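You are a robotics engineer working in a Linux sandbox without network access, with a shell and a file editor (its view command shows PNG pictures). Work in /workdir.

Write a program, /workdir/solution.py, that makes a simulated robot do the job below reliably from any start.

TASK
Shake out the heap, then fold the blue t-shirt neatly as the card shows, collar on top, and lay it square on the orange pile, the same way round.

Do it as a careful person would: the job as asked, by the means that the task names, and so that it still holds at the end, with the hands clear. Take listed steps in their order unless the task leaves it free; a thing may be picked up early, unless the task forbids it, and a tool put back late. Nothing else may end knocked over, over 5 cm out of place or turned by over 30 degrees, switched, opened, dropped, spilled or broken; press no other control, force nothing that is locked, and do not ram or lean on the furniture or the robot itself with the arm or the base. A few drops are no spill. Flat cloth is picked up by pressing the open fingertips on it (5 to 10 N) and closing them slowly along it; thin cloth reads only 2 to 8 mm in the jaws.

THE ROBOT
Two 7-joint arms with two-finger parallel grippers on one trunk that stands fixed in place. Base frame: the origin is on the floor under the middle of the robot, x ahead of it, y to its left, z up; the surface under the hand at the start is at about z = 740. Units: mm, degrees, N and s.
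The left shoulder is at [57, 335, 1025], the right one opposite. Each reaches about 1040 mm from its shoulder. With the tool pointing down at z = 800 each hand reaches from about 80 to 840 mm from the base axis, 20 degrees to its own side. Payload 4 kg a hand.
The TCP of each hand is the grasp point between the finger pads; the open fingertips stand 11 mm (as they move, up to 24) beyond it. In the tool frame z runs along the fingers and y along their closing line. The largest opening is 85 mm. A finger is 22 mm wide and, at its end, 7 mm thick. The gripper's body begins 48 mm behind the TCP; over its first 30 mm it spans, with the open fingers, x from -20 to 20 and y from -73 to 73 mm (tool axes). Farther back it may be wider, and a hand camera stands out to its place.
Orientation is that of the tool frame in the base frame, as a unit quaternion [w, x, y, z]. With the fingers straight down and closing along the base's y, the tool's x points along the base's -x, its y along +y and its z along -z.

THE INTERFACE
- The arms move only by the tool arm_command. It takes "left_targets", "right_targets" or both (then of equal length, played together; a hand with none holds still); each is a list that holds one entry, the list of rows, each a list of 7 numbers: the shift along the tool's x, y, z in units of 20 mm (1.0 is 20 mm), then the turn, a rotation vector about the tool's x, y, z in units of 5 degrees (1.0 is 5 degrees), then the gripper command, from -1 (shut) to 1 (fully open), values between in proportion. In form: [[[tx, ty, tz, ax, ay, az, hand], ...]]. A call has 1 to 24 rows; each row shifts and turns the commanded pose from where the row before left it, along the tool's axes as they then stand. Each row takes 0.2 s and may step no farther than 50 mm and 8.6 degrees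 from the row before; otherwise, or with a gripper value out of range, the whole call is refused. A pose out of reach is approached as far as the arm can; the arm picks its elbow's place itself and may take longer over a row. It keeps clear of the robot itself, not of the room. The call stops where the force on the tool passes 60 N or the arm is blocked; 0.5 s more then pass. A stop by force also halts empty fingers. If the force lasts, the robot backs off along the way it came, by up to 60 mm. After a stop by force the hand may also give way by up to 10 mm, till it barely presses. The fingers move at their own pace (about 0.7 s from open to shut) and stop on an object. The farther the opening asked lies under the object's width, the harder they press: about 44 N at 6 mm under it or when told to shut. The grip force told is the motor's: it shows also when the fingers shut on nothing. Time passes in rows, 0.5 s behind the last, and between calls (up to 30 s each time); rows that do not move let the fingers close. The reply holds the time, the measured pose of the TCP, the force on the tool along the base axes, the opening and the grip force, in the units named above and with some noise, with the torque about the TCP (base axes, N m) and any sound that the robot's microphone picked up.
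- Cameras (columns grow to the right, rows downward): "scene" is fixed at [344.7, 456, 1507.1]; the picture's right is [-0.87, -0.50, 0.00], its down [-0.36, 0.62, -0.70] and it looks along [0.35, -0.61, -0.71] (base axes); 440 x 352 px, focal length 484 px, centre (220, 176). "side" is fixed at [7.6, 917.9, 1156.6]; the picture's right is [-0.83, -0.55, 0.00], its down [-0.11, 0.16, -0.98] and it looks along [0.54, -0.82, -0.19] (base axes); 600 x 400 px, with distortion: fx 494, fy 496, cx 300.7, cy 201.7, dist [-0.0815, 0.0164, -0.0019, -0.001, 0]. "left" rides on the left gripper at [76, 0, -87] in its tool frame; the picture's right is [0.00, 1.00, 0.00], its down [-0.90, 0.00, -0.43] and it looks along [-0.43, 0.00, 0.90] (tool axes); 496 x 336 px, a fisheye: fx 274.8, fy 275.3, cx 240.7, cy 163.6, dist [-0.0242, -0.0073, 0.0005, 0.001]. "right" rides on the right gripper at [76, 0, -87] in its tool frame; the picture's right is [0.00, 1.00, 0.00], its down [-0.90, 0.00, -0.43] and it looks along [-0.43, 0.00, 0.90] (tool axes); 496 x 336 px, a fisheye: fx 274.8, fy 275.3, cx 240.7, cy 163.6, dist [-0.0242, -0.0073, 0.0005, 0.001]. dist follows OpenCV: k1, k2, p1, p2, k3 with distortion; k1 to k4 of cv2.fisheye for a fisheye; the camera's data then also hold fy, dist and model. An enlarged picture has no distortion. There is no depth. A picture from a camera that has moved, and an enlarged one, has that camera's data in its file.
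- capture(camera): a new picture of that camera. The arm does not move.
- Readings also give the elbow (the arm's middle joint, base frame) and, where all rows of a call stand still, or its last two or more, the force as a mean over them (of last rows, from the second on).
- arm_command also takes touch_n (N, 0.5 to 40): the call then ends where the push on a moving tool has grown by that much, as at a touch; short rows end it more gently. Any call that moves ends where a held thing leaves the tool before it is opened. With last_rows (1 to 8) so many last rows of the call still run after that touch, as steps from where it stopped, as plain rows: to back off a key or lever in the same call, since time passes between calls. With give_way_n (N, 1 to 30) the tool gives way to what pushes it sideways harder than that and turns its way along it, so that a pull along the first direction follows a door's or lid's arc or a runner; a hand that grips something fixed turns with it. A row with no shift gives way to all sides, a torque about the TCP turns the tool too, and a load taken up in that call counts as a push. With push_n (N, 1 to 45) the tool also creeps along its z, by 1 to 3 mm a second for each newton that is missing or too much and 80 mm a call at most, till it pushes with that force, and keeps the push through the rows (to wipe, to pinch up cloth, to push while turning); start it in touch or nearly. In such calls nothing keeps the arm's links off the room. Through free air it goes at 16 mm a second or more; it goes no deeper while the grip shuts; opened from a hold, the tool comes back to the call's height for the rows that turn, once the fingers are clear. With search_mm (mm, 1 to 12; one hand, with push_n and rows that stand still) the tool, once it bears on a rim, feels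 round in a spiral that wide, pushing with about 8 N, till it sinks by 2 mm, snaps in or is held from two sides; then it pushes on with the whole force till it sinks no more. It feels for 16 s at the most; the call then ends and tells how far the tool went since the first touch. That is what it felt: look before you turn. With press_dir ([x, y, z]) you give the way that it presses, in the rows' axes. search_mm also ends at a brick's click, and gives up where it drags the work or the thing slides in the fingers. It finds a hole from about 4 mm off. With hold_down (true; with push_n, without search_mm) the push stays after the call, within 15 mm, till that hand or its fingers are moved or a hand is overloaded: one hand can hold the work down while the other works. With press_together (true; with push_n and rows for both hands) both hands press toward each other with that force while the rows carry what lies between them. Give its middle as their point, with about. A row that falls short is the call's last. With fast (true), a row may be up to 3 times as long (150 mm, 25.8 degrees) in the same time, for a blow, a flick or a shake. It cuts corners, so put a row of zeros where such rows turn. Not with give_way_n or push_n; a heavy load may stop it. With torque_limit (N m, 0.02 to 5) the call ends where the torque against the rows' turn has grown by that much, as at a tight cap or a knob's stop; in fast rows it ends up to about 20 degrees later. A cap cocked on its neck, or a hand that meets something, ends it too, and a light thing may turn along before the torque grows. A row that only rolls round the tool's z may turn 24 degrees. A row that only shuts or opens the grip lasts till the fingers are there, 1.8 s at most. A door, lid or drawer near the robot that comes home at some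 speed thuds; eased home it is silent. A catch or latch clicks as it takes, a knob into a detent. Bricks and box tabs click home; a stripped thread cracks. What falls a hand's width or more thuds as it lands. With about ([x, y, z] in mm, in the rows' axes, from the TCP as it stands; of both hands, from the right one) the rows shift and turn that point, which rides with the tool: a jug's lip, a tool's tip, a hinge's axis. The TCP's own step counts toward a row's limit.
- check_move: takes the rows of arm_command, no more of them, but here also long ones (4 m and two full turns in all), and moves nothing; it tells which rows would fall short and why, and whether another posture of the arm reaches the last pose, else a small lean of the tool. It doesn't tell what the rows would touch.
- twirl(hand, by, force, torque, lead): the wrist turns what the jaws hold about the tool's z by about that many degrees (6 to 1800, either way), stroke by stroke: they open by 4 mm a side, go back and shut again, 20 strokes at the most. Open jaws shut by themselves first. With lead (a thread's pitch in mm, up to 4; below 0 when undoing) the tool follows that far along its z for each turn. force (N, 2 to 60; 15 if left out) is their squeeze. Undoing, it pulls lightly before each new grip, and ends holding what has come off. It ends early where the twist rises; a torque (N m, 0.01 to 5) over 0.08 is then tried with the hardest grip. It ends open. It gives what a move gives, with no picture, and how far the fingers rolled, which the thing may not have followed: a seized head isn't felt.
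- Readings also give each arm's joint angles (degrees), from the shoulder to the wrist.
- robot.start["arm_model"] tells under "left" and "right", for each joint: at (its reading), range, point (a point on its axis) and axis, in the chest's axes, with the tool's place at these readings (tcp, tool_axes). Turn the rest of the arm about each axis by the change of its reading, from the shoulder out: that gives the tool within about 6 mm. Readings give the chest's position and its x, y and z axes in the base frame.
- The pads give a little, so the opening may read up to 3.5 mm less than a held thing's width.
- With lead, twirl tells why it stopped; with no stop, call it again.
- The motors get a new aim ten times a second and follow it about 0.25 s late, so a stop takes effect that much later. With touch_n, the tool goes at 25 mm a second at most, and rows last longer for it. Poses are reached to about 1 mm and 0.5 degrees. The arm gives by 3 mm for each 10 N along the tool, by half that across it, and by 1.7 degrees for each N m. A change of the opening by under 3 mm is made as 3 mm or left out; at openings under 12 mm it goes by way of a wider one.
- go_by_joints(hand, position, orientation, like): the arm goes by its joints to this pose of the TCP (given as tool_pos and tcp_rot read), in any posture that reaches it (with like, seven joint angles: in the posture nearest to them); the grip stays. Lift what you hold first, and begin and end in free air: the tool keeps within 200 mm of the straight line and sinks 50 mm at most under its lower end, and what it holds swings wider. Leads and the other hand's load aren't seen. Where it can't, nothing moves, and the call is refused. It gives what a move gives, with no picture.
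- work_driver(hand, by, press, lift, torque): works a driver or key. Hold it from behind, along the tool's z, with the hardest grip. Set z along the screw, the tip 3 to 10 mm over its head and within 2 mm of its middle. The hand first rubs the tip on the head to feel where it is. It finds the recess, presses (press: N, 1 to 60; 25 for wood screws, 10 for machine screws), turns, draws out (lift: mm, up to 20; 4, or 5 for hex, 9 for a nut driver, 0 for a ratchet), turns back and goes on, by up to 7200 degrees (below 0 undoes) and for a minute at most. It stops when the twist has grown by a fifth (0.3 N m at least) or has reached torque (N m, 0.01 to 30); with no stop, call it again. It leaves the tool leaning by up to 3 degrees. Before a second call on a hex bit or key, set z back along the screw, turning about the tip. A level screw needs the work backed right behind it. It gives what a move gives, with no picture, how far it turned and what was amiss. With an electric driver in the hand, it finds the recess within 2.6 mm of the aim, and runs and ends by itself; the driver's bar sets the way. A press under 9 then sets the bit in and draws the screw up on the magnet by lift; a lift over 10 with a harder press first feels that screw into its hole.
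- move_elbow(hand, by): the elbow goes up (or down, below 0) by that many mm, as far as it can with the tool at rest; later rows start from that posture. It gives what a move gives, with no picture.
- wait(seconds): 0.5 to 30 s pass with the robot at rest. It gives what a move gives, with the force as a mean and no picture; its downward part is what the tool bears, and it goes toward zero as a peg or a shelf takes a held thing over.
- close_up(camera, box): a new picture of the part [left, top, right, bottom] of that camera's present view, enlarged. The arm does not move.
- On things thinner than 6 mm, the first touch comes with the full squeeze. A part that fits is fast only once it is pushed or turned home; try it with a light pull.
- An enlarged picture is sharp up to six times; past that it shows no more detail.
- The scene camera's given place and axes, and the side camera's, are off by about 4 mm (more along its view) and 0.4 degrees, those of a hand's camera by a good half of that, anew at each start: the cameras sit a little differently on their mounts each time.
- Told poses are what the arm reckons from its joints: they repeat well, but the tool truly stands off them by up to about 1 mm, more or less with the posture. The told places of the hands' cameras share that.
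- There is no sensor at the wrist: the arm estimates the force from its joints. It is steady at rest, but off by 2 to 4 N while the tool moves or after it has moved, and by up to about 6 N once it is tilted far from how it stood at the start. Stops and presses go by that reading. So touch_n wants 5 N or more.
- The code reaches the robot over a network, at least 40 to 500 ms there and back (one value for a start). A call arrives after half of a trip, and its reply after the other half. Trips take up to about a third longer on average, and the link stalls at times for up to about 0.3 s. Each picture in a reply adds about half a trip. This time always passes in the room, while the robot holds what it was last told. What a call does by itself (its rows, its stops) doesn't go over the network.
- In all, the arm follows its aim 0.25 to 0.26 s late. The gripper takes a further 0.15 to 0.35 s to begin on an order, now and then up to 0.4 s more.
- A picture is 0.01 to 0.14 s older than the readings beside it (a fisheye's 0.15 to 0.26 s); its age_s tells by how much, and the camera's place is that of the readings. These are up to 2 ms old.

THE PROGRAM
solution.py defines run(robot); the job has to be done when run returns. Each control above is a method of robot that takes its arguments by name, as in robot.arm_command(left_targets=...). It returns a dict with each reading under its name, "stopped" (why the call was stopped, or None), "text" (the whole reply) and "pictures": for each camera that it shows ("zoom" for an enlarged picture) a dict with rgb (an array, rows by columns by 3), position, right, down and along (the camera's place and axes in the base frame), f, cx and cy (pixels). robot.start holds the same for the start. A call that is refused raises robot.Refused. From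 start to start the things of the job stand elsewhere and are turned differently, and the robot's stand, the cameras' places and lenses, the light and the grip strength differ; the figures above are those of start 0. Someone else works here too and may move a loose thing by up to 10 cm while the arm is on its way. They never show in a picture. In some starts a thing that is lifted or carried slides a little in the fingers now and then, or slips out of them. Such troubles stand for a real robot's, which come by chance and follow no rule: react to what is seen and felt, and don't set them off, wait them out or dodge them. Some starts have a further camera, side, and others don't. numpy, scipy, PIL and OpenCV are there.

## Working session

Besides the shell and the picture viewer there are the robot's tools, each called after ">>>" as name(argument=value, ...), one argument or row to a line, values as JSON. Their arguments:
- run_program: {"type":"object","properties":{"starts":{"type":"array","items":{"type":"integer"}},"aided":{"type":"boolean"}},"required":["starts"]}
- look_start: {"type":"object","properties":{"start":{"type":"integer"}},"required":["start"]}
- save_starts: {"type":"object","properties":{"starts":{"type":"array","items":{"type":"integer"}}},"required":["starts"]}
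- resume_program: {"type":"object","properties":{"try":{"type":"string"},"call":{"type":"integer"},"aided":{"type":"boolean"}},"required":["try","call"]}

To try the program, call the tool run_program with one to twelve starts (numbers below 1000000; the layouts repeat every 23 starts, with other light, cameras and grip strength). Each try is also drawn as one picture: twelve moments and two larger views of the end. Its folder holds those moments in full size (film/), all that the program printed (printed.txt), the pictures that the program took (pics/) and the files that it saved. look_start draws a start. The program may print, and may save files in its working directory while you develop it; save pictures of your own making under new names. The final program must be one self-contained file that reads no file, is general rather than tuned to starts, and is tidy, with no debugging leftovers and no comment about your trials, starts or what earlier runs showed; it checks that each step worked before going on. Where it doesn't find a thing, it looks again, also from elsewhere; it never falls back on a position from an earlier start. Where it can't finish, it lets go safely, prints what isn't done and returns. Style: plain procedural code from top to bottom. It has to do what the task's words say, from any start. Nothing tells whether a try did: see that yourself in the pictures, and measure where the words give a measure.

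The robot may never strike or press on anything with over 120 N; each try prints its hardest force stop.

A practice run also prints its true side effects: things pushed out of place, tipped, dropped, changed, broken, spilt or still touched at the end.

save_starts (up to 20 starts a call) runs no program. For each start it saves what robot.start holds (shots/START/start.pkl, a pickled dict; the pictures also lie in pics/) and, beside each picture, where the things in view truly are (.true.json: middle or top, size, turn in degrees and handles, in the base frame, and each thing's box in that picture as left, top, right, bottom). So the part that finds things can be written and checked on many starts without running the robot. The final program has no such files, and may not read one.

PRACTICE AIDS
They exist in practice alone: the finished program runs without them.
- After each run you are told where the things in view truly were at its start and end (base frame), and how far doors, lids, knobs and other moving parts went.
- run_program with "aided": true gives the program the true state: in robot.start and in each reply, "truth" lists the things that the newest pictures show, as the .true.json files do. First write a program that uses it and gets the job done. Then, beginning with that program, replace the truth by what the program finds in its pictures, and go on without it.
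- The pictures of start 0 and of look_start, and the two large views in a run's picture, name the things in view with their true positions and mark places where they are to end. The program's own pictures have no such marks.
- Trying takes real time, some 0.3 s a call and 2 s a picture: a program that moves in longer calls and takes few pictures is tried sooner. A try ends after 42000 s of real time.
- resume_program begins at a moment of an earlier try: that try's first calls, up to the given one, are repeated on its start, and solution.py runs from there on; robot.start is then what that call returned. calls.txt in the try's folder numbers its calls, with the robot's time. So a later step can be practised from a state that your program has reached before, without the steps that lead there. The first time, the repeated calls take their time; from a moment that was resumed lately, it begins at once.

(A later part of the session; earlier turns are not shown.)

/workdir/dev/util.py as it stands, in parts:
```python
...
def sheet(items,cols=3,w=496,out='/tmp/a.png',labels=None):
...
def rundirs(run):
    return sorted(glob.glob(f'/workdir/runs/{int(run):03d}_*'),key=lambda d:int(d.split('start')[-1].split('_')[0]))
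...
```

>>> run_program(
  starts=[43,66,89,112,135,158,181,204],
  aided=true,
)

```text
start 43: the program ran to its end; ended at 1138 s after 361 calls; force stops 0; side effects: none; picture: runs/028_start43/film.png
truly, at the start (base frame, mm): blue t-shirt middle [547.0, -390.0, 768.0], its own corners (two of the hem, then the upper outer ends) [[494.0, -351.0, 742.0], [491.0, -443.0, 742.0], [510.0, -479.0, 741.0], [534.0, -297.0, 741.0]], the middle of its top edge [634.0, -443.0, 742.0], 20% lying open; folded orange t-shirt middle [436.0, 42.0, 771.0], turned -93.0 degrees; folded orange t-shirt middle [446.0, 42.0, 750.0], turned -95.0 degrees
truly, at the end (base frame, mm): blue t-shirt middle [363.0, -156.0, 763.0], its own corners (two of the hem, then the upper outer ends) [[444.0, -156.0, 745.0], [385.0, -191.0, 763.0], [412.0, -125.0, 774.0], [378.0, -212.0, 749.0]], the middle of its top edge [461.0, -203.0, 742.0], 22% lying open

start 66: the program ran to its end; ended at 1104 s after 330 calls; force stops 0; side effects: none; picture: runs/028_start66/film.png
truly, at the start (base frame, mm): blue t-shirt middle [547.0, -390.0, 768.0], its own corners (two of the hem, then the upper outer ends) [[494.0, -351.0, 742.0], [491.0, -443.0, 742.0], [510.0, -479.0, 741.0], [534.0, -297.0, 741.0]], the middle of its top edge [634.0, -443.0, 742.0], 20% lying open; folded orange t-shirt middle [436.0, 42.0, 771.0], turned -93.0 degrees; folded orange t-shirt middle [446.0, 42.0, 750.0], turned -95.0 degrees
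truly, at the end (base frame, mm): blue t-shirt middle [431.0, -493.0, 766.0], its own corners (two of the hem, then the upper outer ends) [[432.0, -543.0, 762.0], [507.0, -460.0, 741.0], [447.0, -618.0, 742.0], [447.0, -467.0, 792.0]], the middle of its top edge [387.0, -475.0, 756.0], 22% lying open

start 89: the program ran to its end; ended at 1124 s after 376 calls; force stops 0; side effects: none; picture: runs/028_start89/film.png
truly, at the start (base frame, mm): blue t-shirt middle [547.0, -390.0, 768.0], its own corners (two of the hem, then the upper outer ends) [[494.0, -351.0, 742.0], [491.0, -443.0, 742.0], [510.0, -479.0, 741.0], [534.0, -297.0, 741.0]], the middle of its top edge [634.0, -443.0, 742.0], 20% lying open; folded orange t-shirt middle [436.0, 42.0, 771.0], turned -93.0 degrees; folded orange t-shirt middle [446.0, 42.0, 750.0], turned -95.0 degrees
truly, at the end (base frame, mm): blue t-shirt middle [475.0, -343.0, 748.0], its own corners (two of the hem, then the upper outer ends) [[691.0, -333.0, 751.0], [687.0, -379.0, 757.0], [406.0, -283.0, 767.0], [372.0, -383.0, 759.0]], the middle of its top edge [280.0, -340.0, 742.0], 49% lying open

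start 112: the program ran to its end; ended at 356 s after 120 calls; force stops 0; side effects: none; picture: runs/028_start112/film.png
truly, at the start (base frame, mm): blue t-shirt middle [547.0, -389.0, 768.0], its own corners (two of the hem, then the upper outer ends) [[494.0, -351.0, 742.0], [491.0, -443.0, 742.0], [510.0, -479.0, 741.0], [534.0, -297.0, 741.0]], the middle of its top edge [634.0, -443.0, 742.0], 20% lying open; folded orange t-shirt middle [436.0, 42.0, 771.0], turned -93.0 degrees; folded orange t-shirt middle [446.0, 42.0, 750.0], turned -95.0 degrees
truly, at the end (base frame, mm): blue t-shirt middle [424.0, 49.0, 795.0], its own corners (two of the hem, then the upper outer ends) [[507.0, 103.0, 785.0], [489.0, 7.0, 783.0], [433.0, 90.0, 798.0], [479.0, 13.0, 806.0]], the middle of its top edge [543.0, 58.0, 783.0], 28% lying open; folded orange t-shirt middle [436.0, 42.0, 771.0], turned -93.0 degrees; folded orange t-shirt middle [446.0, 42.0, 750.0], turned -95.0 degrees
The shirt is folded and lies on the pile.

start 135: the program ran to its end; ended at 811 s after 231 calls; force stops 0; side effects: none; picture: runs/028_start135/film.png
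truly, at the start (base frame, mm): blue t-shirt middle [547.0, -389.0, 768.0], its own corners (two of the hem, then the upper outer ends) [[494.0, -351.0, 742.0], [491.0, -443.0, 742.0], [510.0, -479.0, 741.0], [534.0, -297.0, 741.0]], the middle of its top edge [634.0, -443.0, 742.0], 20% lying open; folded orange t-shirt middle [436.0, 42.0, 771.0], turned -93.0 degrees; folded orange t-shirt middle [446.0, 42.0, 750.0], turned -95.0 degrees
truly, at the end (base frame, mm): blue t-shirt middle [421.0, 48.0, 795.0], its own corners (two of the hem, then the upper outer ends) [[499.0, 95.0, 792.0], [475.0, -40.0, 789.0], [439.0, 74.0, 790.0], [474.0, 13.0, 798.0]], the middle of its top edge [538.0, 48.0, 783.0], 30% lying open; folded orange t-shirt middle [436.0, 42.0, 771.0], turned -93.0 degrees; folded orange t-shirt middle [446.0, 42.0, 750.0], turned -95.0 degrees
The shirt is folded and lies on the pile.

start 158: the program ran to its end; ended at 297 s after 95 calls; force stops 0; side effects: none; picture: runs/028_start158/film.png
truly, at the start (base frame, mm): blue t-shirt middle [547.0, -389.0, 768.0], its own corners (two of the hem, then the upper outer ends) [[494.0, -351.0, 742.0], [491.0, -443.0, 742.0], [510.0, -479.0, 741.0], [534.0, -297.0, 741.0]], the middle of its top edge [634.0, -443.0, 742.0], 20% lying open; folded orange t-shirt middle [436.0, 42.0, 771.0], turned -93.0 degrees; folded orange t-shirt middle [446.0, 42.0, 750.0], turned -95.0 degrees
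truly, at the end (base frame, mm): blue t-shirt middle [425.0, 50.0, 795.0], its own corners (two of the hem, then the upper outer ends) [[522.0, 146.0, 779.0], [474.0, 11.0, 783.0], [476.0, 87.0, 792.0], [478.0, -3.0, 800.0]], the middle of its top edge [545.0, 44.0, 783.0], 29% lying open; folded orange t-shirt middle [435.0, 42.0, 771.0], turned -93.0 degrees; folded orange t-shirt middle [446.0, 42.0, 750.0], turned -95.0 degrees
The shirt is folded and lies on the pile.

start 181: the program ran to its end; ended at 1196 s after 373 calls; force stops 0; side effects: none; picture: runs/028_start181/film.png
truly, at the start (base frame, mm): blue t-shirt middle [547.0, -390.0, 768.0], its own corners (two of the hem, then the upper outer ends) [[494.0, -351.0, 742.0], [491.0, -443.0, 742.0], [510.0, -479.0, 741.0], [534.0, -297.0, 741.0]], the middle of its top edge [634.0, -443.0, 742.0], 20% lying open; folded orange t-shirt middle [436.0, 42.0, 771.0], turned -93.0 degrees; folded orange t-shirt middle [446.0, 42.0, 750.0], turned -95.0 degrees
truly, at the end (base frame, mm): blue t-shirt middle [437.0, -343.0, 747.0], its own corners (two of the hem, then the upper outer ends) [[649.0, -494.0, 744.0], [600.0, -208.0, 742.0], [378.0, -108.0, 759.0], [395.0, -572.0, 753.0]], the middle of its top edge [431.0, -335.0, 747.0], 66% lying open

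start 204: the program ran to its end; ended at 1031 s after 319 calls; force stops 0; side effects: none; picture: runs/028_start204/film.png
truly, at the start (base frame, mm): blue t-shirt middle [547.0, -389.0, 768.0], its own corners (two of the hem, then the upper outer ends) [[494.0, -351.0, 742.0], [491.0, -443.0, 742.0], [510.0, -479.0, 741.0], [534.0, -297.0, 741.0]], the middle of its top edge [634.0, -443.0, 742.0], 20% lying open; folded orange t-shirt middle [436.0, 42.0, 771.0], turned -93.0 degrees; folded orange t-shirt middle [446.0, 42.0, 750.0], turned -95.0 degrees; folding card middle [861.0, -364.0, 873.0], turned -98.0 degrees
truly, at the end (base frame, mm): blue t-shirt middle [384.0, -400.0, 747.0], its own corners (two of the hem, then the upper outer ends) [[316.0, -130.0, 755.0], [435.0, -352.0, 742.0], [323.0, -591.0, 778.0], [584.0, -293.0, 742.0]], the middle of its top edge [477.0, -532.0, 742.0], 60% lying open
```

```bash
cd /workdir/runs; for s in 43 66 89 112 135 158 181 204; do echo "=== $s"; grep -E "variant|measure|side |sides|strip|packet|stack|faults|STOP|put_down|TIME|collar" 028_start$s/log.txt | cut -c1-260; done
```

```text
=== 43
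[1 0s 0r] variant 0
[10 24s 20r] STOP stopped in row 8 (left hand): the force on the tool changed by as much as was asked; the commanded pose now lies on the row's line, as far along as th l:[434,35,781] F-3 w30.4 j[26,41,-18,99,18,43,-54]
[44 134s 1465r] STOP stopped in row 2 (left hand): the force on the tool changed by as much as was asked; the commanded pose now lies on the row's line, as far along as th l:[734,-209,1148] F-2 w5.5 j[26,48,-38,40,38,48,30] r:[734,-528,1150] F-1 w7.2 j[-17,40,
[61 187s 1989r] STOP stopped in row 3 (left hand): the force on the tool changed by as much as was asked; the commanded pose now lies on the row's line, as far along as th l:[735,-131,1150] F-0 w3.1 j[21,44,-38,42,33,55,29] r:[735,-604,1150] F1 w2.4 j[-22,42,7
[74 232s 2339r] measure hem=[674.0, -332.0] az=4.0 misfit=3.0 length=303.0 hem_waves=5.0 side_waves=32.0 shoulders=[296.0, 308.0] sleeves=[246.0, 233.0] face_up=False
[81 254s 2448r] measure hem=[701.0, -354.0] az=-1.0 misfit=3.0 length=431.0 hem_waves=5.0 side_waves=6.0 shoulders=[387.0, 404.0] sleeves=[252.0, 249.0] face_up=False
[81 254s 2448r] collar 14 misfit 5.9 slope -0.23
[93 303s 2773r] STOP stopped in row 3 (left hand): the force on the tool changed by as much as was asked; the commanded pose now lies on the row's line, as far along as th l:[735,-126,1149] F1 w3.1 j[21,46,-42,38,37,61,46] r:[735,-607,1149] F0 w2.4 j[-21,41,6,
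[101 342s 3044r] STOP stopped in row 2 (left hand): the force on the tool changed by as much as was asked; the commanded pose now lies on the row's line, as far along as th l:[736,-120,1150] F-1 w4.3 j[19,46,-47,39,41,61,77] r:[735,-584,1150] F-0 w5.2 j[-16,42
[106 354s 3134r] measure hem=[632.0, -316.0] az=9.0 misfit=3.0 length=281.0 hem_waves=6.0 side_waves=96.0 shoulders=[254.0, 288.0] sleeves=[-23.0, 224.0] face_up=False
[113 373s 3288r] measure hem=[698.0, -351.0] az=-1.0 misfit=3.0 length=416.0 hem_waves=10.0 side_waves=4.0 shoulders=[392.0, 393.0] sleeves=[237.0, 250.0] face_up=False
[113 373s 3288r] collar -6 misfit 2.7 slope -0.01
[113 373s 3288r] collar -6 misfit 2.7 slope -0.01
[119 389s 3425r] side 1 left [83, 88, 90, 86, 90, 88, 86, 86, 86] right [-158, -157, -157, -157, -157, -157, -207, -231, -233]
[133 424s 3606r] side -1 left [79, 84, 88, 88, 94, 94, 96, 94, 94] right [-104, -105, -107, -103, -105, -105, -101, -101, -107]
[133 424s 3606r] collar -18 misfit 1.8 slope 0.01
[133 424s 3606r] sides off -12 wide 19 True
[133 424s 3606r] strip {'middle': array([ 496.13115789, -358.17064068]), 'az': np.float64(-0.7643914979687791), 'length': np.float64(419.24938164463197), 'width': np.float64(195.06269635897482)}
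[139 442s 3747r] packet [ 394. -352.] az 4.6 212 x 201 fill 0.948
[153 485s 4159r] faults ['it is not lying face up on the pile']
[185 590s 5220r] STOP stopped in row 3 (right hand): the force on the tool changed by as much as was asked; the commanded pose now lies on the row's line, as far along as t l:[734,-160,1150] F-1 w2.4 j[33,40,-4,45,-1,46,37] r:[735,-577,1150] F0 w3.1 j[-19,44,1
[202 644s 5728r] STOP stopped in row 1 (left hand): the force on the tool changed by as much as was asked; the commanded pose now lies on the row's line, as far along as th l:[735,-166,1150] F-0 w3.1 j[37,44,4,35,-5,56,40] r:[735,-567,1149] F1 w3.1 j[-13,41,24
[220 703s 6364r] STOP stopped in row 4 (left hand): the force on the tool changed by as much as was asked; the commanded pose now lies on the row's line, as far along as th l:[734,-141,1150] F-1 w2.4 j[34,38,2,50,-8,43,53] r:[735,-594,1151] F-0 w3.1 j[-24,46,-
[256 832s 7217r] STOP stopped in row 3 (left hand): the force on the tool changed by as much as was asked; the commanded pose now lies on the row's line, as far along as th l:[734,-127,1150] F-2 w2.4 j[37,40,10,42,-12,54,43] r:[736,-608,1149] F1 w3.1 j[-25,44,
[264 857s 7396r] STOP stopped in row 2 (left hand): the force on the tool changed by as much as was asked; the commanded pose now lies on the row's line, as far along as th l:[734,-121,1150] F-1 w3.1 j[42,41,26,42,-25,57,-58] r:[735,-582,1150] F1 w4.8 j[-23,42
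[269 870s 7467r] measure hem=[616.0, -382.0] az=-3.0 misfit=4.0 length=287.0 hem_waves=11.0 side_waves=84.0 shoulders=[289.0, 263.0] sleeves=[238.0, 206.0] face_up=False
[276 891s 7564r] measure hem=[698.0, -350.0] az=1.0 misfit=3.0 length=432.0 hem_waves=2.0 side_waves=6.0 shoulders=[401.0, 394.0] sleeves=[245.0, 256.0] face_up=True
[289 933s 7886r] STOP stopped in row 3 (left hand): the force on the tool changed by as much as was asked; the commanded pose now lies on the row's line, as far along as th l:[734,-120,1148] F-0 w3.1 j[31,40,-4,43,0,53,71] r:[734,-615,1150] F-0 w2.9 j[-32,48,-
[302 975s 8151r] measure hem=[648.0, -351.0] az=0.0 misfit=3.0 length=291.0 hem_waves=12.0 side_waves=68.0 shoulders=[293.0, 287.0] sleeves=[244.0, 233.0] face_up=False
[309 996s 8258r] measure hem=[704.0, -355.0] az=-2.0 misfit=2.0 length=427.0 hem_waves=5.0 side_waves=4.0 shoulders=[408.0, 397.0] sleeves=[245.0, 248.0] face_up=False
[309 996s 8258r] collar -6 misfit 2.7 slope 0.06
[309 996s 8258r] collar -6 misfit 2.7 slope 0.06
[315 1014s 8370r] side 1 left [67, 72, 72, 73, 76, 74, 71, 68, 67, 63] right [-160, -161, -161, -162, -165, -163, -170, -235, -234, -152]
[329 1050s 8506r] side -1 left [87, 86, 88, 87, 88, 90, 91, 92, 91, 89] right [-80, -83, -87, -88, -91, -83, -82, -77, -76, -74]
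[329 1050s 8506r] collar 12 misfit 1.5 slope 0.03
[329 1050s 8506r] sides off 5 wide -11 True
[329 1050s 8506r] strip {'middle': array([ 491.95628434, -347.74816326]), 'az': np.float64(-2.4059188458351315), 'length': np.float64(420.88149244423846), 'width': np.float64(169.39675021539477)}
[335 1068s 8598r] packet [ 394. -341.] az -2.4 214 x 172 fill 0.947
[349 1110s 8871r] faults ['it is not lying face up on the pile']
[362 1137s 9117r] TIME UP
=== 66
[1 0s 0r] variant 0
[10 25s 21r] STOP stopped in row 8 (left hand): the force on the tool changed by as much as was asked; the commanded pose now lies on the row's line, as far along as th l:[428,42,781] F1 w30.4 j[26,40,-18,101,18,42,-54]
[52 181s 1725r] STOP stopped in row 3 (right hand): the force on the tool changed by as much as was asked; the commanded pose now lies on the row's line, as far along as t l:[730,-124,1151] F-2 w3.5 j[25,40,-21,44,15,53,-68] r:[733,-574,1149] F1 w7.3 j[-23,42,
[57 193s 1836r] measure hem=[590.0, -362.0] az=-0.0 misfit=3.0 length=255.0 hem_waves=17.0 side_waves=64.0 shoulders=[252.0, 244.0] sleeves=[-999.0, -999.0] face_up=False
[64 215s 1961r] measure hem=[696.0, -349.0] az=2.0 misfit=3.0 length=432.0 hem_waves=2.0 side_waves=8.0 shoulders=[390.0, 408.0] sleeves=[234.0, 231.0] face_up=False
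[64 215s 1961r] collar -14 misfit 2.7 slope -0.05
[64 215s 1961r] collar -14 misfit 2.7 slope -0.05
[70 232s 2068r] side 1 left [64, 71, 75, 79, 80, 80, 77, 75, 75, 76] right [-155, -161, -162, -160, -160, -155, -155, -215, -222, -180]
[84 269s 2228r] side -1 left [78, 81, 83, 84, 82, 80, 77, 77, 77, 76] right [-69, -79, -84, -90, -91, -91, -91, -90, -86, -86]
[84 269s 2228r] collar -2 misfit 2.0 slope -0.03
[84 269s 2228r] sides off 4 wide -11 True
[84 269s 2228r] strip {'middle': array([ 487.73699511, -364.60887353]), 'az': np.float64(4.483897257050835), 'length': np.float64(429.78940774400064), 'width': np.float64(166.74278896473112)}
[90 288s 2351r] packet [ 383. -373.] az 1.7 209 x 165 fill 0.986
[104 334s 2633r] stack excess [ 7. -8.] shift [-1.  6.] turn 3.8 out 5 [[8.0, 6.0], [13.0, 6.0]] emblem [-27.  24.] 2152.0 bare 0.0
[104 334s 2633r] faults ['its collar is not in the middle']
[136 444s 3738r] STOP stopped in row 3 (left hand): the force on the tool changed by as much as was asked; the commanded pose now lies on the row's line, as far along as th l:[731,-153,1150] F-0 w3.8 j[26,42,-25,44,21,50,36] r:[731,-574,1150] F1 w2.4 j[-23,43,
[153 500s 4290r] STOP stopped in row 4 (left hand): the force on the tool changed by as much as was asked; the commanded pose now lies on the row's line, as far along as th l:[731,-116,1151] F-2 w2.8 j[24,38,-20,49,12,48,37] r:[733,-611,1150] F0 w3.1 j[-24,48,
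[161 531s 4638r] STOP stopped in row 2 (left hand): the force on the tool changed by as much as was asked; the commanded pose now lies on the row's line, as far along as th l:[730,-131,1151] F-1 w3.1 j[34,41,0,40,-2,56,-64] r:[734,-565,1150] F1 w7.3 j[-17,41,1
[166 542s 4734r] measure hem=[585.0, -363.0] az=1.0 misfit=5.0 length=271.0 hem_waves=9.0 side_waves=80.0 shoulders=[258.0, 266.0] sleeves=[-42.0, 73.0] face_up=False
[173 563s 4885r] measure hem=[691.0, -360.0] az=-0.0 misfit=6.0 length=431.0 hem_waves=8.0 side_waves=12.0 shoulders=[397.0, 401.0] sleeves=[240.0, 245.0] face_up=True
[198 655s 5621r] measure hem=[633.0, -331.0] az=2.0 misfit=4.0 length=304.0 hem_waves=4.0 side_waves=52.0 shoulders=[297.0, 301.0] sleeves=[215.0, 248.0] face_up=False
[205 675s 5754r] measure hem=[689.0, -347.0] az=-1.0 misfit=5.0 length=429.0 hem_waves=5.0 side_waves=12.0 shoulders=[401.0, 393.0] sleeves=[225.0, 242.0] face_up=False
[205 675s 5754r] collar 6 misfit 2.2 slope 0.01
[230 773s 6673r] measure hem=[625.0, -342.0] az=1.0 misfit=4.0 length=274.0 hem_waves=9.0 side_waves=78.0 shoulders=[272.0, 277.0] sleeves=[225.0, 204.0] face_up=False
[237 795s 6790r] measure hem=[693.0, -347.0] az=-2.0 misfit=4.0 length=430.0 hem_waves=6.0 side_waves=10.0 shoulders=[406.0, 396.0] sleeves=[242.0, 246.0] face_up=False
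[237 795s 6790r] collar 6 misfit 2.1 slope 0.02
[237 795s 6791r] collar 6 misfit 2.1 slope 0.02
[243 813s 6886r] side 1 left [83, 85, 87, 87, 85, 81, 77, 75, 74, 72] right [-149, -155, -157, -157, -157, -157, -189, -233, -227, -153]
[257 849s 7039r] side -1 left [83, 85, 87, 87, 89, 89, 89, 91, 89, 82] right [-85, -91, -93, -91, -93, -95, -89, -85, -79, -81]
[257 849s 7039r] collar -10 misfit 2.0 slope 0.10
[257 849s 7039r] sides off -13 wide -5 True
[257 849s 7039r] strip {'middle': array([ 484.47202602, -336.9701442 ]), 'az': np.float64(-3.8413474081071026), 'length': np.float64(434.93495547895617), 'width': np.float64(176.54251287282887)}
[263 868s 7155r] packet [ 365. -326.] az -3.7 208 x 178 fill 0.979
[277 914s 7423r] stack excess [-13.  -4.] shift [-23.  -8.] turn -0.6 out 11 [[8.0, 15.0], [12.0, 7.0]] emblem [-39.  -6.] 2104.0 bare 3488.0
[277 914s 7423r] faults ['its edges are off']
[309 1030s 8483r] STOP stopped in row 3 (right hand): the force on the tool changed by as much as was asked; the commanded pose now lies on the row's line, as far along as t l:[732,-169,1150] F0 w4.9 j[36,41,1,43,-5,48,54] r:[733,-557,1149] F1 w5.9 j[-20,41,-1
[326 1091s 8927r] STOP stopped in row 4 (left hand): the held thing left the tool; the commanded pose is now the measured one l:[732,-104,1150] F-1 w0.0 j[34,38,7,47,-11,53,50] r:[731,-621,1150] F1 w3.1 j[-25,46,1,19,-4,89,92]
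[326 1091s 8927r] put_down l:[732,-104,1150] F-1 w0.0 j[34,38,7,47,-11,53,50] r:[731,-621,1150] F1 w3.1 j[-25,46,1,19,-4,89,92]
[331 1104s 9006r] TIME UP
=== 89
[1 0s 0r] variant 0
[10 24s 20r] STOP stopped in row 9 (left hand): the force on the tool changed by as much as was asked; the commanded pose now lies on the row's line, as far along as th l:[432,39,777] F5 w30.1 j[26,41,-18,99,18,42,-53]
[57 171s 1624r] measure hem=[593.0, -346.0] az=-2.0 misfit=4.0 length=254.0 hem_waves=14.0 side_waves=88.0 shoulders=[253.0, 247.0] sleeves=[-999.0, -999.0] face_up=False
[64 192s 1779r] measure hem=[698.0, -344.0] az=3.0 misfit=3.0 length=424.0 hem_waves=4.0 side_waves=10.0 shoulders=[396.0, 402.0] sleeves=[244.0, 242.0] face_up=False
[64 192s 1779r] collar -2 misfit 2.0 slope -0.03
[64 192s 1779r] collar -2 misfit 2.0 slope -0.03
[70 210s 1880r] side 1 left [60, 70, 78, 82, 82, 84, 84, 84, 86] right [-154, -158, -158, -160, -162, -162, -164, -214, -236]
[84 244s 2035r] side -1 left [76, 82, 88, 90, 92, 94, 96, 98, 98] right [-72, -76, -80, -82, -84, -84, -80, -84, -84]
[84 244s 2035r] collar 0 misfit 1.3 slope -0.02
[84 244s 2035r] sides off -6 wide 3 True
[84 244s 2035r] strip {'middle': array([ 491.10483917, -349.74554435]), 'az': np.float64(2.4336060897739995), 'length': np.float64(416.71237774979653), 'width': np.float64(175.30924482641944)}
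[90 263s 2157r] packet [ 393. -353.] az 1.0 218 x 180 fill 0.963
[104 308s 2476r] faults ['it is not lying face up on the pile']
[136 417s 3685r] STOP stopped in row 3 (left hand): the force on the tool changed by as much as was asked; the commanded pose now lies on the row's line, as far along as th l:[732,-150,1150] F-1 w4.5 j[24,44,-32,42,28,53,21] r:[734,-578,1150] F0 w2.8 j[-23,42,
[166 510s 4688r] measure hem=[610.0, -358.0] az=-2.0 misfit=6.0 length=253.0 hem_waves=24.0 side_waves=92.0 shoulders=[252.0, 249.0] sleeves=[-999.0, -999.0] face_up=False
[173 530s 4831r] measure hem=[701.0, -342.0] az=4.0 misfit=3.0 length=422.0 hem_waves=6.0 side_waves=8.0 shoulders=[381.0, 401.0] sleeves=[244.0, 250.0] face_up=False
[173 530s 4831r] collar -2 misfit 3.9 slope -0.15
[173 530s 4832r] collar -2 misfit 3.9 slope -0.15
[179 545s 4918r] side 1 left [66, 71, 74, 76, 79, 80, 79, 78, 76] right [-148, -155, -156, -155, -156, -158, -171, -230, -239]
[193 579s 5068r] side -1 left [76, 77, 80, 80, 83, 84, 87, 92, 90] right [-75, -87, -94, -101, -100, -101, -103, -98, -97]
[193 579s 5068r] collar -6 misfit 2.7 slope -0.13
[193 579s 5068r] sides off 0 wide 11 True
[193 579s 5068r] strip {'middle': array([ 498.53793029, -363.46642147]), 'az': np.float64(4.218487552559606), 'length': np.float64(418.7053317483364), 'width': np.float64(181.6868673825716)}
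[199 597s 5186r] packet [ 401. -367.] az 3.5 210 x 189 fill 0.941
[213 637s 5507r] faults ['it is not lying face up on the pile']
[245 746s 6672r] STOP stopped in row 4 (right hand): the force on the tool changed by as much as was asked; the commanded pose now lies on the row's line, as far along as t l:[733,-117,1150] F-1 w5.9 j[33,38,3,48,-8,50,53] r:[735,-609,1149] F-0 w3.1 j[-26,45,-
[253 772s 6886r] STOP stopped in row 4 (left hand): the force on the tool changed by as much as was asked; the commanded pose now lies on the row's line, as far along as th l:[733,-130,1150] F-3 w3.5 j[30,39,-7,46,2,49,87] r:[734,-565,1150] F-1 w3.1 j[-18,44,1
[258 784s 6973r] measure hem=[669.0, -346.0] az=-3.0 misfit=5.0 length=318.0 hem_waves=7.0 side_waves=14.0 shoulders=[312.0, 314.0] sleeves=[205.0, 226.0] face_up=False
[265 806s 7096r] measure hem=[701.0, -349.0] az=-3.0 misfit=4.0 length=422.0 hem_waves=15.0 side_waves=8.0 shoulders=[402.0, 389.0] sleeves=[205.0, 242.0] face_up=False
[265 806s 7096r] collar 2 misfit 2.7 slope 0.04
[265 806s 7096r] collar 2 misfit 2.7 slope 0.04
[271 822s 7171r] side 1 left [81, 89, 89, 89, 93, 95, 93, 91, 89] right [-146, -150, -150, -148, -148, -148, -172, -220, -226]
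[285 854s 7293r] side -1 left [79, 83, 85, 91, 99, 103, 104, 107, 107] right [-90, -94, -96, -96, -92, -92, -90, -86, -84]
[285 854s 7293r] collar 16 misfit 1.7 slope 0.01
[285 854s 7293r] sides off 6 wide 14 True
[285 854s 7293r] strip {'middle': array([ 494.20867144, -335.50477427]), 'az': np.float64(-6.498348972042436), 'length': np.float64(427.0580911974877), 'width': np.float64(187.52047708904246)}
< truncated lines 120-161 >
...] az=-0.0 misfit=3.0 length=431.0 hem_waves=2.0 side_waves=8.0 shoulders=[385.0, 401.0] sleeves=[252.0, 245.0] face_up=False
[160 567s 4579r] collar 16 misfit 6.0 slope -0.22
[185 655s 5299r] measure hem=[624.0, -337.0] az=1.0 misfit=3.0 length=282.0 hem_waves=14.0 side_waves=64.0 shoulders=[263.0, 280.0] sleeves=[250.0, 161.0] face_up=False
[192 679s 5463r] measure hem=[698.0, -346.0] az=-3.0 misfit=3.0 length=428.0 hem_waves=7.0 side_waves=8.0 shoulders=[405.0, 391.0] sleeves=[249.0, 244.0] face_up=False
[192 679s 5463r] collar 4 misfit 1.9 slope 0.03
[192 679s 5463r] collar 4 misfit 1.9 slope 0.03
[198 698s 5592r] side 1 left [51, 61, 66, 72, 77, 77, 76, 78, 79, 83] right [-156, -163, -163, -164, -164, -167, -187, -234, -228, -143]
[212 740s 5810r] side -1 left [67, 73, 76, 82, 85, 89, 88, 92, 95, 95] right [-80, -86, -87, -91, -98, -103, -103, -100, -96, -91]
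[212 740s 5810r] collar 2 misfit 2.0 slope 0.03
[212 740s 5810r] sides off 5 wide 15 True
[212 740s 5810r] strip {'middle': array([ 488.51519755, -337.00828099]), 'az': np.float64(-4.804397456531458), 'length': np.float64(427.722330513626), 'width': np.float64(186.10880416143618)}
[218 760s 5968r] packet [ 387. -328.] az -5.4 211 x 191 fill 0.940
[232 810s 6353r] stack excess [ 4. 13.] shift [-2.  4.] turn 3.8 out 5 [[9.0, 9.0], [13.0, 6.0]] emblem [-20.  -1.] 3472.0 bare 0.0
[232 810s 6353r] faults []
[232 810s 6353r] put_down l:[471,46,1106] F0 w85.2 j[33,21,-8,66,8,87,-40] r:[454,-319,1266] F1 w85.2 j[-11,7,-16,55,3,106,-3]
=== 158
[1 0s 0r] variant 1
[10 26s 21r] STOP stopped in row 8 (left hand): the force on the tool changed by as much as was asked; the commanded pose now lies on the row's line, as far along as th l:[436,40,780] F-1 w29.6 j[26,41,-18,98,17,43,-52]
[44 143s 1289r] STOP stopped in row 3 (left hand): the force on the tool changed by as much as was asked; the commanded pose now lies on the row's line, as far along as th l:[734,-127,1149] F0 w3.6 j[20,45,-41,41,35,57,58] r:[735,-601,1151] F0 w3.6 j[-24,43,-4
[49 155s 1389r] measure hem=[611.0, -398.0] az=-2.0 misfit=4.0 length=317.0 hem_waves=2.0 side_waves=6.0 shoulders=[317.0, 319.0] sleeves=[257.0, 247.0] face_up=False
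[56 178s 1520r] measure hem=[703.0, -348.0] az=2.0 misfit=3.0 length=436.0 hem_waves=5.0 side_waves=6.0 shoulders=[406.0, 400.0] sleeves=[253.0, 240.0] face_up=False
[56 178s 1520r] collar 4 misfit 2.4 slope 0.01
[56 178s 1520r] collar 4 misfit 2.4 slope 0.01
[62 196s 1621r] side 1 left [85, 84, 85, 82, 81, 79, 78, 77, 78, 77] right [-156, -153, -160, -161, -162, -159, -159, -220, -239, -152]
[76 231s 1842r] side -1 left [105, 102, 99, 94, 89, 85, 80, 81, 80, 79] right [-52, -65, -78, -85, -88, -92, -93, -94, -93, -94]
[76 231s 1842r] collar -8 misfit 2.1 slope 0.03
[76 231s 1842r] sides off -1 wide -4 True
[76 231s 1842r] strip {'middle': array([ 489.93941043, -352.65495928]), 'az': np.float64(6.305591995105), 'length': np.float64(430.832334573647), 'width': np.float64(174.47900317059873)}
[82 251s 1974r] packet [ 381. -363.] az 5.2 220 x 175 fill 0.903
[96 296s 2331r] stack excess [10.  4.] shift [-1.  6.] turn 2.1 out 8 [[12.0, 10.0], [12.0, 10.0]] emblem [-28.   2.] 2376.0 bare 0.0
[96 296s 2331r] faults []
[96 296s 2331r] put_down l:[471,45,1105] F1 w85.1 j[50,21,19,66,-3,87,-32] r:[450,-319,1268] F2 w85.1 j[5,5,3,56,0,106,-1]
=== 181
[1 0s 0r] variant 0
[10 26s 21r] STOP stopped in row 9 (left hand): the force on the tool changed by as much as was asked; the commanded pose now lies on the row's line, as far along as th l:[431,44,778] F2 w30.4 j[26,41,-18,100,18,42,-53]
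[44 139s 1241r] STOP stopped in row 3 (right hand): the force on the tool changed by as much as was asked; the commanded pose now lies on the row's line, as far along as t l:[733,-128,1149] F1 w3.2 j[19,44,-41,43,36,55,28] r:[735,-590,1150] F0 w3.2 j[-24,43,-6
[49 150s 1337r] measure hem=[581.0, -335.0] az=7.0 misfit=4.0 length=309.0 hem_waves=8.0 side_waves=62.0 shoulders=[273.0, 307.0] sleeves=[126.0, 239.0] face_up=False
[56 170s 1462r] measure hem=[697.0, -345.0] az=5.0 misfit=4.0 length=428.0 hem_waves=11.0 side_waves=16.0 shoulders=[354.0, 404.0] sleeves=[222.0, 239.0] face_up=False
[56 170s 1462r] collar 4 misfit 5.3 slope -0.25
[68 214s 1838r] STOP stopped in row 2 (left hand): the force on the tool changed by as much as was asked; the commanded pose now lies on the row's line, as far along as th l:[733,-141,1151] F4 w3.2 j[23,47,-41,35,38,62,44] r:[734,-579,1150] F-0 w2.6 j[-22,42,-
[93 299s 2539r] STOP stopped in row 2 (right hand): the force on the tool changed by as much as was asked; the commanded pose now lies on the row's line, as far along as t l:[733,-132,1150] F2 w3.2 j[30,42,-13,38,10,57,-72] r:[732,-557,1150] F-2 w6.1 j[-17,41,
[98 310s 2622r] measure hem=[588.0, -345.0] az=1.0 misfit=5.0 length=258.0 hem_waves=17.0 side_waves=78.0 shoulders=[257.0, 250.0] sleeves=[-999.0, -999.0] face_up=False
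[105 332s 2734r] measure hem=[694.0, -353.0] az=1.0 misfit=7.0 length=428.0 hem_waves=18.0 side_waves=24.0 shoulders=[391.0, 397.0] sleeves=[236.0, 249.0] face_up=False
[105 332s 2734r] collar -6 misfit 1.9 slope -0.01
[105 332s 2734r] collar -6 misfit 1.9 slope -0.01
[111 350s 2824r] side 1 left [70, 76, 81, 82, 86, 85, 80, 80, 81, 76] right [-129, -139, -150, -149, -149, -150, -193, -230, -240, -147]
[125 385s 2972r] side -1 left [74, 78, 83, 86, 88, 89, 84, 84, 85, 76] right [-95, -139, -144, -123, -103, -98, -95, -95, -94, -83]
[156 498s 3951r] STOP stopped in row 3 (right hand): the force on the tool changed by as much as was asked; the commanded pose now lies on the row's line, as far along as t l:[732,-104,1150] F4 w2.9 j[20,42,-31,43,24,56,17] r:[733,-614,1149] F0 w3.5 j[-26,44,-
[164 525s 4268r] STOP stopped in row 3 (left hand): the force on the tool changed by as much as was asked; the commanded pose now lies on the row's line, as far along as th l:[733,-132,1149] F4 w3.2 j[28,42,-16,41,12,55,-74] r:[735,-555,1150] F-1 w6.4 j[-20,41
[169 536s 4379r] measure hem=[579.0, -342.0] az=1.0 misfit=4.0 length=238.0 hem_waves=14.0 side_waves=250.0 shoulders=[229.0, 239.0] sleeves=[-999.0, -999.0] face_up=False
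[176 557s 4541r] measure hem=[698.0, -345.0] az=2.0 misfit=4.0 length=425.0 hem_waves=6.0 side_waves=12.0 shoulders=[383.0, 403.0] sleeves=[235.0, 218.0] face_up=False
[176 557s 4542r] collar -10 misfit 1.8 slope -0.06
[188 603s 4968r] STOP stopped in row 3 (left hand): the force on the tool changed by as much as was asked; the commanded pose now lies on the row's line, as far along as th l:[733,-106,1150] F3 w4.8 j[17,44,-45,43,38,59,52] r:[733,-613,1150] F-0 w3.5 j[-31,45,
[201 645s 5318r] measure hem=[661.0, -358.0] az=-3.0 misfit=3.0 length=312.0 hem_waves=4.0 side_waves=46.0 shoulders=[308.0, 305.0] sleeves=[227.0, 240.0] face_up=False
[208 665s 5449r] measure hem=[695.0, -345.0] az=-2.0 misfit=3.0 length=422.0 hem_waves=6.0 side_waves=6.0 shoulders=[400.0, 390.0] sleeves=[228.0, 249.0] face_up=False
[208 665s 5449r] collar -4 misfit 1.9 slope 0.05
[208 665s 5449r] collar -4 misfit 1.9 slope 0.05
[214 681s 5561r] side 1 left [85, 90, 91, 94, 95, 94, 91, 90, 89] right [-144, -149, -152, -153, -154, -153, -198, -231, -220]
[228 719s 5745r] side -1 left [87, 92, 93, 96, 99, 98, 97, 96, 93] right [-82, -85, -90, -85, -90, -89, -90, -89, -92]
[228 719s 5745r] collar -12 misfit 1.5 slope 0.12
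[228 719s 5745r] sides off -15 wide 8 True
[258 833s 6728r] STOP stopped in row 3 (right hand): the force on the tool changed by as much as was asked; the commanded pose now lies on the row's line, as far along as t l:[733,-132,1150] F4 w2.9 j[24,42,-28,43,24,54,-69] r:[733,-588,1150] F0 w3.5 j[-18,42,
[275 895s 7222r] STOP stopped in row 3 (right hand): the force on the tool changed by as much as was asked; the commanded pose now lies on the row's line, as far along as t l:[733,-123,1151] F1 w3.8 j[17,46,-51,42,45,60,41] r:[735,-594,1150] F-0 w3.5 j[-16,43,
[281 911s 7292r] measure hem=[623.0, -390.0] az=-1.0 misfit=3.0 length=319.0 hem_waves=4.0 side_waves=4.0 shoulders=[318.0, 321.0] sleeves=[248.0, 251.0] face_up=False
[288 934s 7397r] measure hem=[695.0, -340.0] az=2.0 misfit=3.0 length=430.0 hem_waves=2.0 side_waves=4.0 shoulders=[405.0, 403.0] sleeves=[250.0, 247.0] face_up=False
[288 934s 7398r] collar 6 misfit 2.0 slope -0.00
[288 934s 7398r] collar 6 misfit 2.0 slope -0.00
[294 951s 7471r] side 1 left [83, 87, 88, 89, 87, 88, 84, 85, 87, 84] right [-152, -154, -155, -154, -156, -157, -203, -226, -240, -169]
[308 986s 7591r] side -1 left [83, 85, 90, 91, 91, 94, 94, 97, 97, 94] right [-88, -90, -93, -86, -94, -91, -89, -88, -88, -85]
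[308 986s 7591r] collar -4 misfit 2.2 slope 0.03
[308 986s 7591r] sides off -8 wide 6 True
[308 986s 7591r] strip {'middle': array([ 486.99475193, -341.58627023]), 'az': np.float64(-0.5130638600840819), 'length': np.float64(428.9195925056301), 'width': np.float64(181.03750482507434)}
[314 1005s 7713r] packet [ 385. -337.] az -1.8 211 x 182 fill 0.956
[328 1050s 8041r] stack excess [16. 23.] shift [-3. 16.] turn 2.5 out 8 [[12.0, 6.0], [14.0, 12.0]] emblem [-25. -15.] 2888.0 bare 0.0
[328 1050s 8041r] faults ['its edges are off']
[360 1153s 8801r] STOP stopped in row 3 (left hand): the force on the tool changed by as much as was asked; the commanded pose now lies on the row's line, as far along as th l:[733,-105,1150] F4 w2.9 j[23,40,-22,45,16,54,-66] r:[734,-614,1150] F-1 w2.6 j[-23,4
[374 1195s 9054r] TIME UP
=== 204
[1 0s 0r] variant 1
[10 24s 20r] STOP stopped in row 8 (left hand): the force on the tool changed by as much as was asked; the commanded pose now lies on the row's line, as far along as th l:[431,37,781] F-2 w30.1 j[26,41,-19,99,19,43,-55]
[44 143s 1291r] STOP stopped in row 4 (left hand): the force on the tool changed by as much as was asked; the commanded pose now lies on the row's line, as far along as th l:[732,-128,1152] F-1 w2.9 j[18,44,-42,44,36,55,27] r:[731,-602,1151] F-2 w3.5 j[-25,43,
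[52 173s 1589r] STOP stopped in row 2 (left hand): the force on the tool changed by as much as was asked; the commanded pose now lies on the row's line, as far along as th l:[731,-122,1150] F-1 w2.4 j[25,42,-24,41,20,57,-76] r:[732,-579,1149] F-1 w4.5 j[-21,42
[57 184s 1693r] measure hem=[590.0, -381.0] az=-4.0 misfit=3.0 length=253.0 hem_waves=8.0 side_waves=78.0 shoulders=[253.0, 250.0] sleeves=[-999.0, -999.0] face_up=False
[64 206s 1830r] measure hem=[697.0, -349.0] az=3.0 misfit=2.0 length=432.0 hem_waves=6.0 side_waves=4.0 shoulders=[395.0, 407.0] sleeves=[247.0, 248.0] face_up=False
[64 206s 1830r] collar 2 misfit 1.3 slope -0.09
[64 206s 1831r] collar 2 misfit 1.3 slope -0.09
[70 223s 1932r] side 1 left [77, 82, 82, 82, 83, 83, 83, 82, 84, 84] right [-161, -165, -163, -164, -162, -164, -163, -227, -247, -190]
[84 260s 2121r] side -1 left [85, 86, 86, 86, 85, 89, 91, 94, 98, 98] right [-69, -81, -83, -90, -94, -96, -95, -93, -87, -82]
[84 260s 2121r] collar 6 misfit 1.3 slope -0.13
[84 260s 2121r] sides off 4 wide 9 True
[84 260s 2121r] strip {'middle': array([ 490.5336316 , -356.74344773]), 'az': np.float64(1.8734938437562636), 'length': np.float64(434.94964124411143), 'width': np.float64(178.2317871732169)}
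[90 280s 2251r] packet [ 384. -360.] az -1.8 212 x 183 fill 0.934
[104 326s 2584r] stack excess [ 5. -0.] shift [-10.  12.] turn 7.3 out 9 [[12.0, 13.0], [11.0, 9.0]] emblem [-19.   2.] 3304.0 bare 1196.0
[104 326s 2584r] faults ['it lies askew']
[136 435s 4168r] STOP stopped in row 4 (left hand): the force on the tool changed by as much as was asked; the commanded pose now lies on the row's line, as far along as th l:[731,-131,1150] F-1 w3.5 j[19,44,-39,44,32,54,44] r:[733,-598,1150] F-2 w3.5 j[-21,43
[144 466s 4526r] STOP stopped in row 2 (left hand): the force on the tool changed by as much as was asked; the commanded pose now lies on the row's line, as far along as th l:[731,-162,1149] F-2 w4.5 j[24,46,-37,39,34,55,49] r:[732,-539,1150] F-2 w4.5 j[-11,41
[152 496s 4868r] STOP stopped in row 3 (left hand): the force on the tool changed by as much as was asked; the commanded pose now lies on the row's line, as far along as th l:[731,-118,1150] F-2 w4.0 j[20,43,-38,43,33,56,69] r:[733,-579,1149] F-2 w2.9 j[-18,44
[169 548s 5530r] STOP stopped in row 3 (left hand): the force on the tool changed by as much as was asked; the commanded pose now lies on the row's line, as far along as th l:[731,-138,1151] F-1 w3.2 j[26,41,-20,43,16,52,28] r:[733,-591,1150] F-2 w2.9 j[-21,42
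[186 605s 6120r] STOP stopped in row 3 (left hand): the force on the tool changed by as much as was asked; the commanded pose now lies on the row's line, as far along as th l:[730,-202,1149] F-1 w3.5 j[30,44,-21,43,19,44,46] r:[731,-533,1151] F-2 w3.5 j[-14,42
[222 736s 7128r] STOP stopped in row 4 (left hand): the force on the tool changed by as much as was asked; the commanded pose now lies on the row's line, as far along as th l:[731,-129,1149] F-2 w3.2 j[26,40,-19,44,14,52,51] r:[733,-602,1149] F-3 w3.5 j[-21,43
[230 763s 7346r] STOP stopped in row 2 (left hand): the force on the tool changed by as much as was asked; the commanded pose now lies on the row's line, as far along as th l:[731,-144,1149] F-1 w3.2 j[36,42,4,39,-5,55,-67] r:[733,-554,1151] F-3 w6.1 j[-14,40,
[235 773s 7420r] measure hem=[610.0, -368.0] az=-2.0 misfit=4.0 length=278.0 hem_waves=20.0 side_waves=68.0 shoulders=[277.0, 254.0] sleeves=[160.0, -19.0] face_up=False
[242 795s 7519r] measure hem=[695.0, -342.0] az=3.0 misfit=3.0 length=422.0 hem_waves=11.0 side_waves=6.0 shoulders=[388.0, 401.0] sleeves=[232.0, 223.0] face_up=False
[242 795s 7519r] collar -12 misfit 2.1 slope 0.01
[242 795s 7519r] collar -12 misfit 2.1 slope 0.01
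[248 812s 7591r] side 1 left [54, 64, 69, 73, 74, 75, 77, 78, 80] right [-150, -152, -151, -149, -152, -152, -153, -198, -216]
[262 846s 7754r] side -1 left [66, 72, 75, 77, 78, 77, 77, 78, 82] right [-83, -92, -97, -101, -104, -104, -103, -99, -98]
[262 846s 7754r] collar 2 misfit 1.9 slope -0.05
[262 846s 7754r] sides off 12 wide -0 True
[262 846s 7754r] strip {'middle': array([ 493.45820892, -370.09258427]), 'az': np.float64(4.228042780345539), 'length': np.float64(424.85057635011003), 'width': np.float64(177.7716689146035)}
[268 865s 7882r] packet [ 394. -377.] az 1.6 206 x 185 fill 0.939
[282 908s 8199r] stack excess [ 2. 16.] shift [-10.   2.] turn 9.9 out 8 [[11.0, 12.0], [12.0, 6.0]] emblem [-20.  21.] 3232.0 bare 400.0
[282 908s 8199r] faults ['it lies askew', 'its collar is not in the middle']
[314 1015s 9022r] STOP stopped in row 4 (left hand): the force on the tool changed by as much as was asked; the commanded pose now lies on the row's line, as far along as th l:[730,-115,1151] F-1 w2.9 j[35,37,8,48,-13,50,41] r:[732,-613,1149] F-2 w3.2 j[-21,45
[320 1030s 9098r] TIME UP
```

```bash
cd /workdir/dev; cat seq.py sm.py strip.py off.py | head -120; ls ../runs/028_start43 | head -100 | tr '\n' ' '
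```

```text
import sys,re,glob,numpy as np
from util import rundirs
for run in sys.argv[1:]:
  for d in rundirs(run):
    out=[];hangs=0;L=open(d+'/log.txt').read().split('\n')
    ap={int(f.split('/v')[-1][:3]) for f in glob.glob(d+'/v*_apex.png')}
    prev=''
    for l in L:
        if '] ' not in l: continue
        t=l.split('] ',1)[1]; n=int(l[1:].split()[0])
        if t.startswith('hang'): hangs+=1
        if t.startswith('laid') and prev=='stretched':
            p=[np.array(eval(x)) for x in re.findall(r'[lr]:(\[.*?\])',t)]
            out.append((f'| {n}:h{hangs} ' if hangs else '')+f'{np.linalg.norm(p[0]-p[1]):.0f}'); hangs=0
        if t.startswith('measure'):
            ln=float(re.search(r'length=(\S+)',t)[1]); out.append(('F' if ln>360 else 'd')+('u' if 'True' in t else ''))
        if t.startswith('stack'): out.append('STACK')
        if t.startswith(('stretched','laid','hang','pinch')): prev=t.split()[0]
    print(run,d.split('start')[-1],' '.join(out))
import sys,re
from util import rundirs
for d in rundirs(sys.argv[1]):
    out=[]
    for l in open(d+'/log.txt'):
        t=l.split('] ',1)[1].strip(); n=l[1:].split()[0]
        if t.startswith('variant'): out.append('V'+t[8:])
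        elif t.startswith('measure'):
            g=lambda k:re.search(k+r'=(\[.*?\]|\S+)',t)[1].replace('.0','').replace(' ','')
            L=float(g('length'))
            out.append(f"{n}:d{L:.0f}" if L<360 else f"{n}:FLAT{L:.0f} sl{g('sleeves')} w{g('hem_waves')}/{g('side_waves')}"+(' UP' if 'True' in t else ''))
        elif t.startswith('beyond'): out.append('('+t[7:].replace(' extra ',',')+')')
        elif t.startswith('put_down'): out.append(n+':PUT'+'/'.join(re.findall(r' w([\d.]+)',t)))
        elif t.startswith('STOP') and 'as much as was asked' not in t: out.append(n+':STOP '+re.sub(r'stopped in |out of reach, approached as far as the arm can: ','',t[5:])[:70])
        elif t.startswith(('packet','stack','faults')): out.append('\n     '+t)
        elif t.startswith('side ') and 'bad' in t: out.append(t)
        elif t.startswith(('INJECT','V1','sides off')): out.append('<'+t+'>')
        elif t.startswith('TIME'): out.append('TIMEUP')
    print(d.split('start')[-1],l.split(']')[0][1:],' '.join(out))
from util import *
def strips(run,starts=None,n=14,w=130,skip=(),half=190,first=0,out='/tmp/a.png'):
    L=[];N=[]
    for d in rundirs(run):
        s=int(d.split('start')[-1].split('_')[0])
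        if starts and s not in starts: continue
        mid=[float(l.split('middle ')[1].split()[0]) for l in open(d+'/log.txt') if 'survey near' in l]
        c=int((640-(mid[0] if mid else -80)-30)/2)
        fs=[f for f in sorted(glob.glob(d+'/v*.png')) if not any(k in f for k in ('survey',)+tuple(skip))][first:first+n]
        for k in range(n):
            if k<len(fs):
                cc=c if 'end' not in fs[k] else 150
                L.append(np.array(Image.open(fs[k]).convert('RGB'))[50:370,max(cc-half,0):max(cc-half,0)+2*half]);N.append(f'{s} '+os.path.basename(fs[k])[1:-4])
            else: L.append(np.zeros((320,2*half,3),np.uint8));N.append('')
    sheet(L,cols=n,w=w,labels=N,out=out)
import sys,os
sys.path.insert(0,'/workdir')
from util import *
os.makedirs('/tmp/w',exist_ok=True); os.chdir('/tmp/w')
sys.dont_write_bytecode=True
import solution as X
from solution import *
class R: _n=0
S.update(robot=R(),t=0,room=True,near=250,far=790,right=-425,middle=-60,misses=0,print=0,pile_top=780,pile_edge=290,fold_y=-10)
S['pile_gap']=np.full((400,770),999.)
LOG=[]
X.log=lambda t,*a:LOG.append(t)
def crop(im,m,half=200,r=(50,380)):
    c=int(np.argwhere(m)[:,1].mean()); c=min(max(c,half),700-half)
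    return im[r[0]:r[1],c-half:c+half]
def dot(im,p,col=(255,0,0),r=4): cv2.circle(im,tuple(int(v) for v in to_cell(np.asarray(p)[:2])),r,col,2)
calls.txt film film.png log.txt m000.png m015.png m024.png m034.png m041.png m049.png m051.png m058.png m066.png m074.png m081.png m083.png m090.png m098.png m106.png m113.png m119.png m126.png m133.png m139.png m153.png m156.png m166.png m175.png m182.png m190.png m192.png m199.png m208.png m210.png m217.png m225.png m227.png m236.png m246.png m253.png m261.png m269.png m276.png m278.png m285.png m294.png m302.png m309.png m315.png m322.png m329.png m335.png m349.png m352.png m362.png pics printed.txt solution.py v000_survey.png v015_tail.png v024_tail.png v034_tail.png v041_diag.png v049_apex.png v051_tail.png v058_diag.png v066_pair.png v074_flap.png v081_opened.png v083_tail.png v090_diag.png v098_pair.png v106_flap.png v113_opened.png v113_side.png v119_side.png v126_side.png v133_half.png v133_strip.png v139_carry.png v153_end.png v156_tail.png v166_tail.png v175_tail.png v182_diag.png v190_apex.png v192_tail.png v199_diag.png v208_apex.png v210_tail.png v217_diag.png v225_apex.png v227_tail.png v236_tail.png v246_tail.png v253_diag.png v261_pair.png v269_flap.png v276_opened.png v278_tail.png 
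```

```bash
cd /workdir/dev; rm -f /tmp/a.png; python3 - <<'EOF'
from util import *
L=[];N=[]
for d in rundirs('028'):
    s=d.split('start')[-1]
    for f in sorted(glob.glob(d+'/v*_end.png')):
        L.append(np.array(Image.open(f).convert('RGB'))[140:340,200:400]); N.append(s+' '+os.path.basename(f)[1:4])
sheet(L,cols=6,w=250,labels=N)
EOF
python3 sm.py 028 | cut -c1-330 | grep -E "^[0-9]|stack|faults" | grep -A12 -E "^(112|135)" | head -20
```

```text
112 121 356s 2933r V1 74:d302 (89,17) 81:FLAT426 sl[245,230] w8/12 <sides off 2 wide 12 True> 
     stack excess [4. 1.] shift [-1.  8.] turn 6.2 out 6 [[10.0, 9.0], [12.0, 6.0]] emblem [-16.  -3.] 3244.0 bare 0.0 
     faults [] 121:PUT84.8/85.2
135 232 810s 6353r V1 57:d291 (78,17) 64:FLAT413 sl[235,207] w2/4 89:d287 (78,17) 96:FLAT430 sl[252,241] w7/10 121:d289 (78,17) 128:FLAT394 sl[234,246] w8/42 153:d292 (78,17) 160:FLAT431 sl[252,245] w2/8 185:d282 (78,17) 192:FLAT428 sl[249,244] w7/8 <sides off 5 wide 15 True> 
     stack excess [ 4. 13.] shift [-2.  4.] turn 3.8 out 5 [[9.0, 9.0], [13.0, 6.0]] emblem [-20.  -1.] 3472.0 bare 0.0 
     faults [] 232:PUT85.2/85.2
158 96 296s 2331r V1 49:d317 (104,17) 56:FLAT436 sl[253,240] w5/6 <sides off -1 wide -4 True> 
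     stack excess [10.  4.] shift [-1.  6.] turn 2.1 out 8 [[12.0, 10.0], [12.0, 10.0]] emblem [-28.   2.] 2376.0 bare 0.0 
     faults [] 96:PUT85.1/85.1
181 374 1195s 9054r V0 49:d309 (84,17) 56:FLAT428 sl[222,239] w11/16 98:d258 (78,17) 105:FLAT428 sl[236,249] w18/24 169:d238 (78,17) 176:FLAT425 sl[235,218] w6/12 201:d312 (112,17) 208:FLAT422 sl[228,249] w6/6 <sides off -15 wide 8 True> 281:d319 (114,17) 288:FLAT430 sl[250,247] w2/4 <sides off -8 wide 6 True> 
     stack excess [16. 23.] shift [-3. 16.] turn 2.5 out 8 [[12.0, 6.0], [14.0, 12.0]] emblem [-25. -15.] 2888.0 bare 0.0 
     faults ['its edges are off'] TIMEUP
204 320 1030s 9098r V1 57:d253 (78,17) 64:FLAT432 sl[247,248] w6/4 <sides off 4 wide 9 True> 
     stack excess [ 5. -0.] shift [-10.  12.] turn 7.3 out 9 [[12.0, 13.0], [11.0, 9.0]] emblem [-19.   2.] 3304.0 bare 1196.0 
     faults ['it lies askew'] 235:d278 (78,17) 242:FLAT422 sl[232,223] w11/6 <sides off 12 wide -0 True> 
     stack excess [ 2. 16.] shift [-10.   2.] turn 9.9 out 8 [[11.0, 12.0], [12.0, 6.0]] emblem [-20.  21.] 3232.0 bare 400.0 
```

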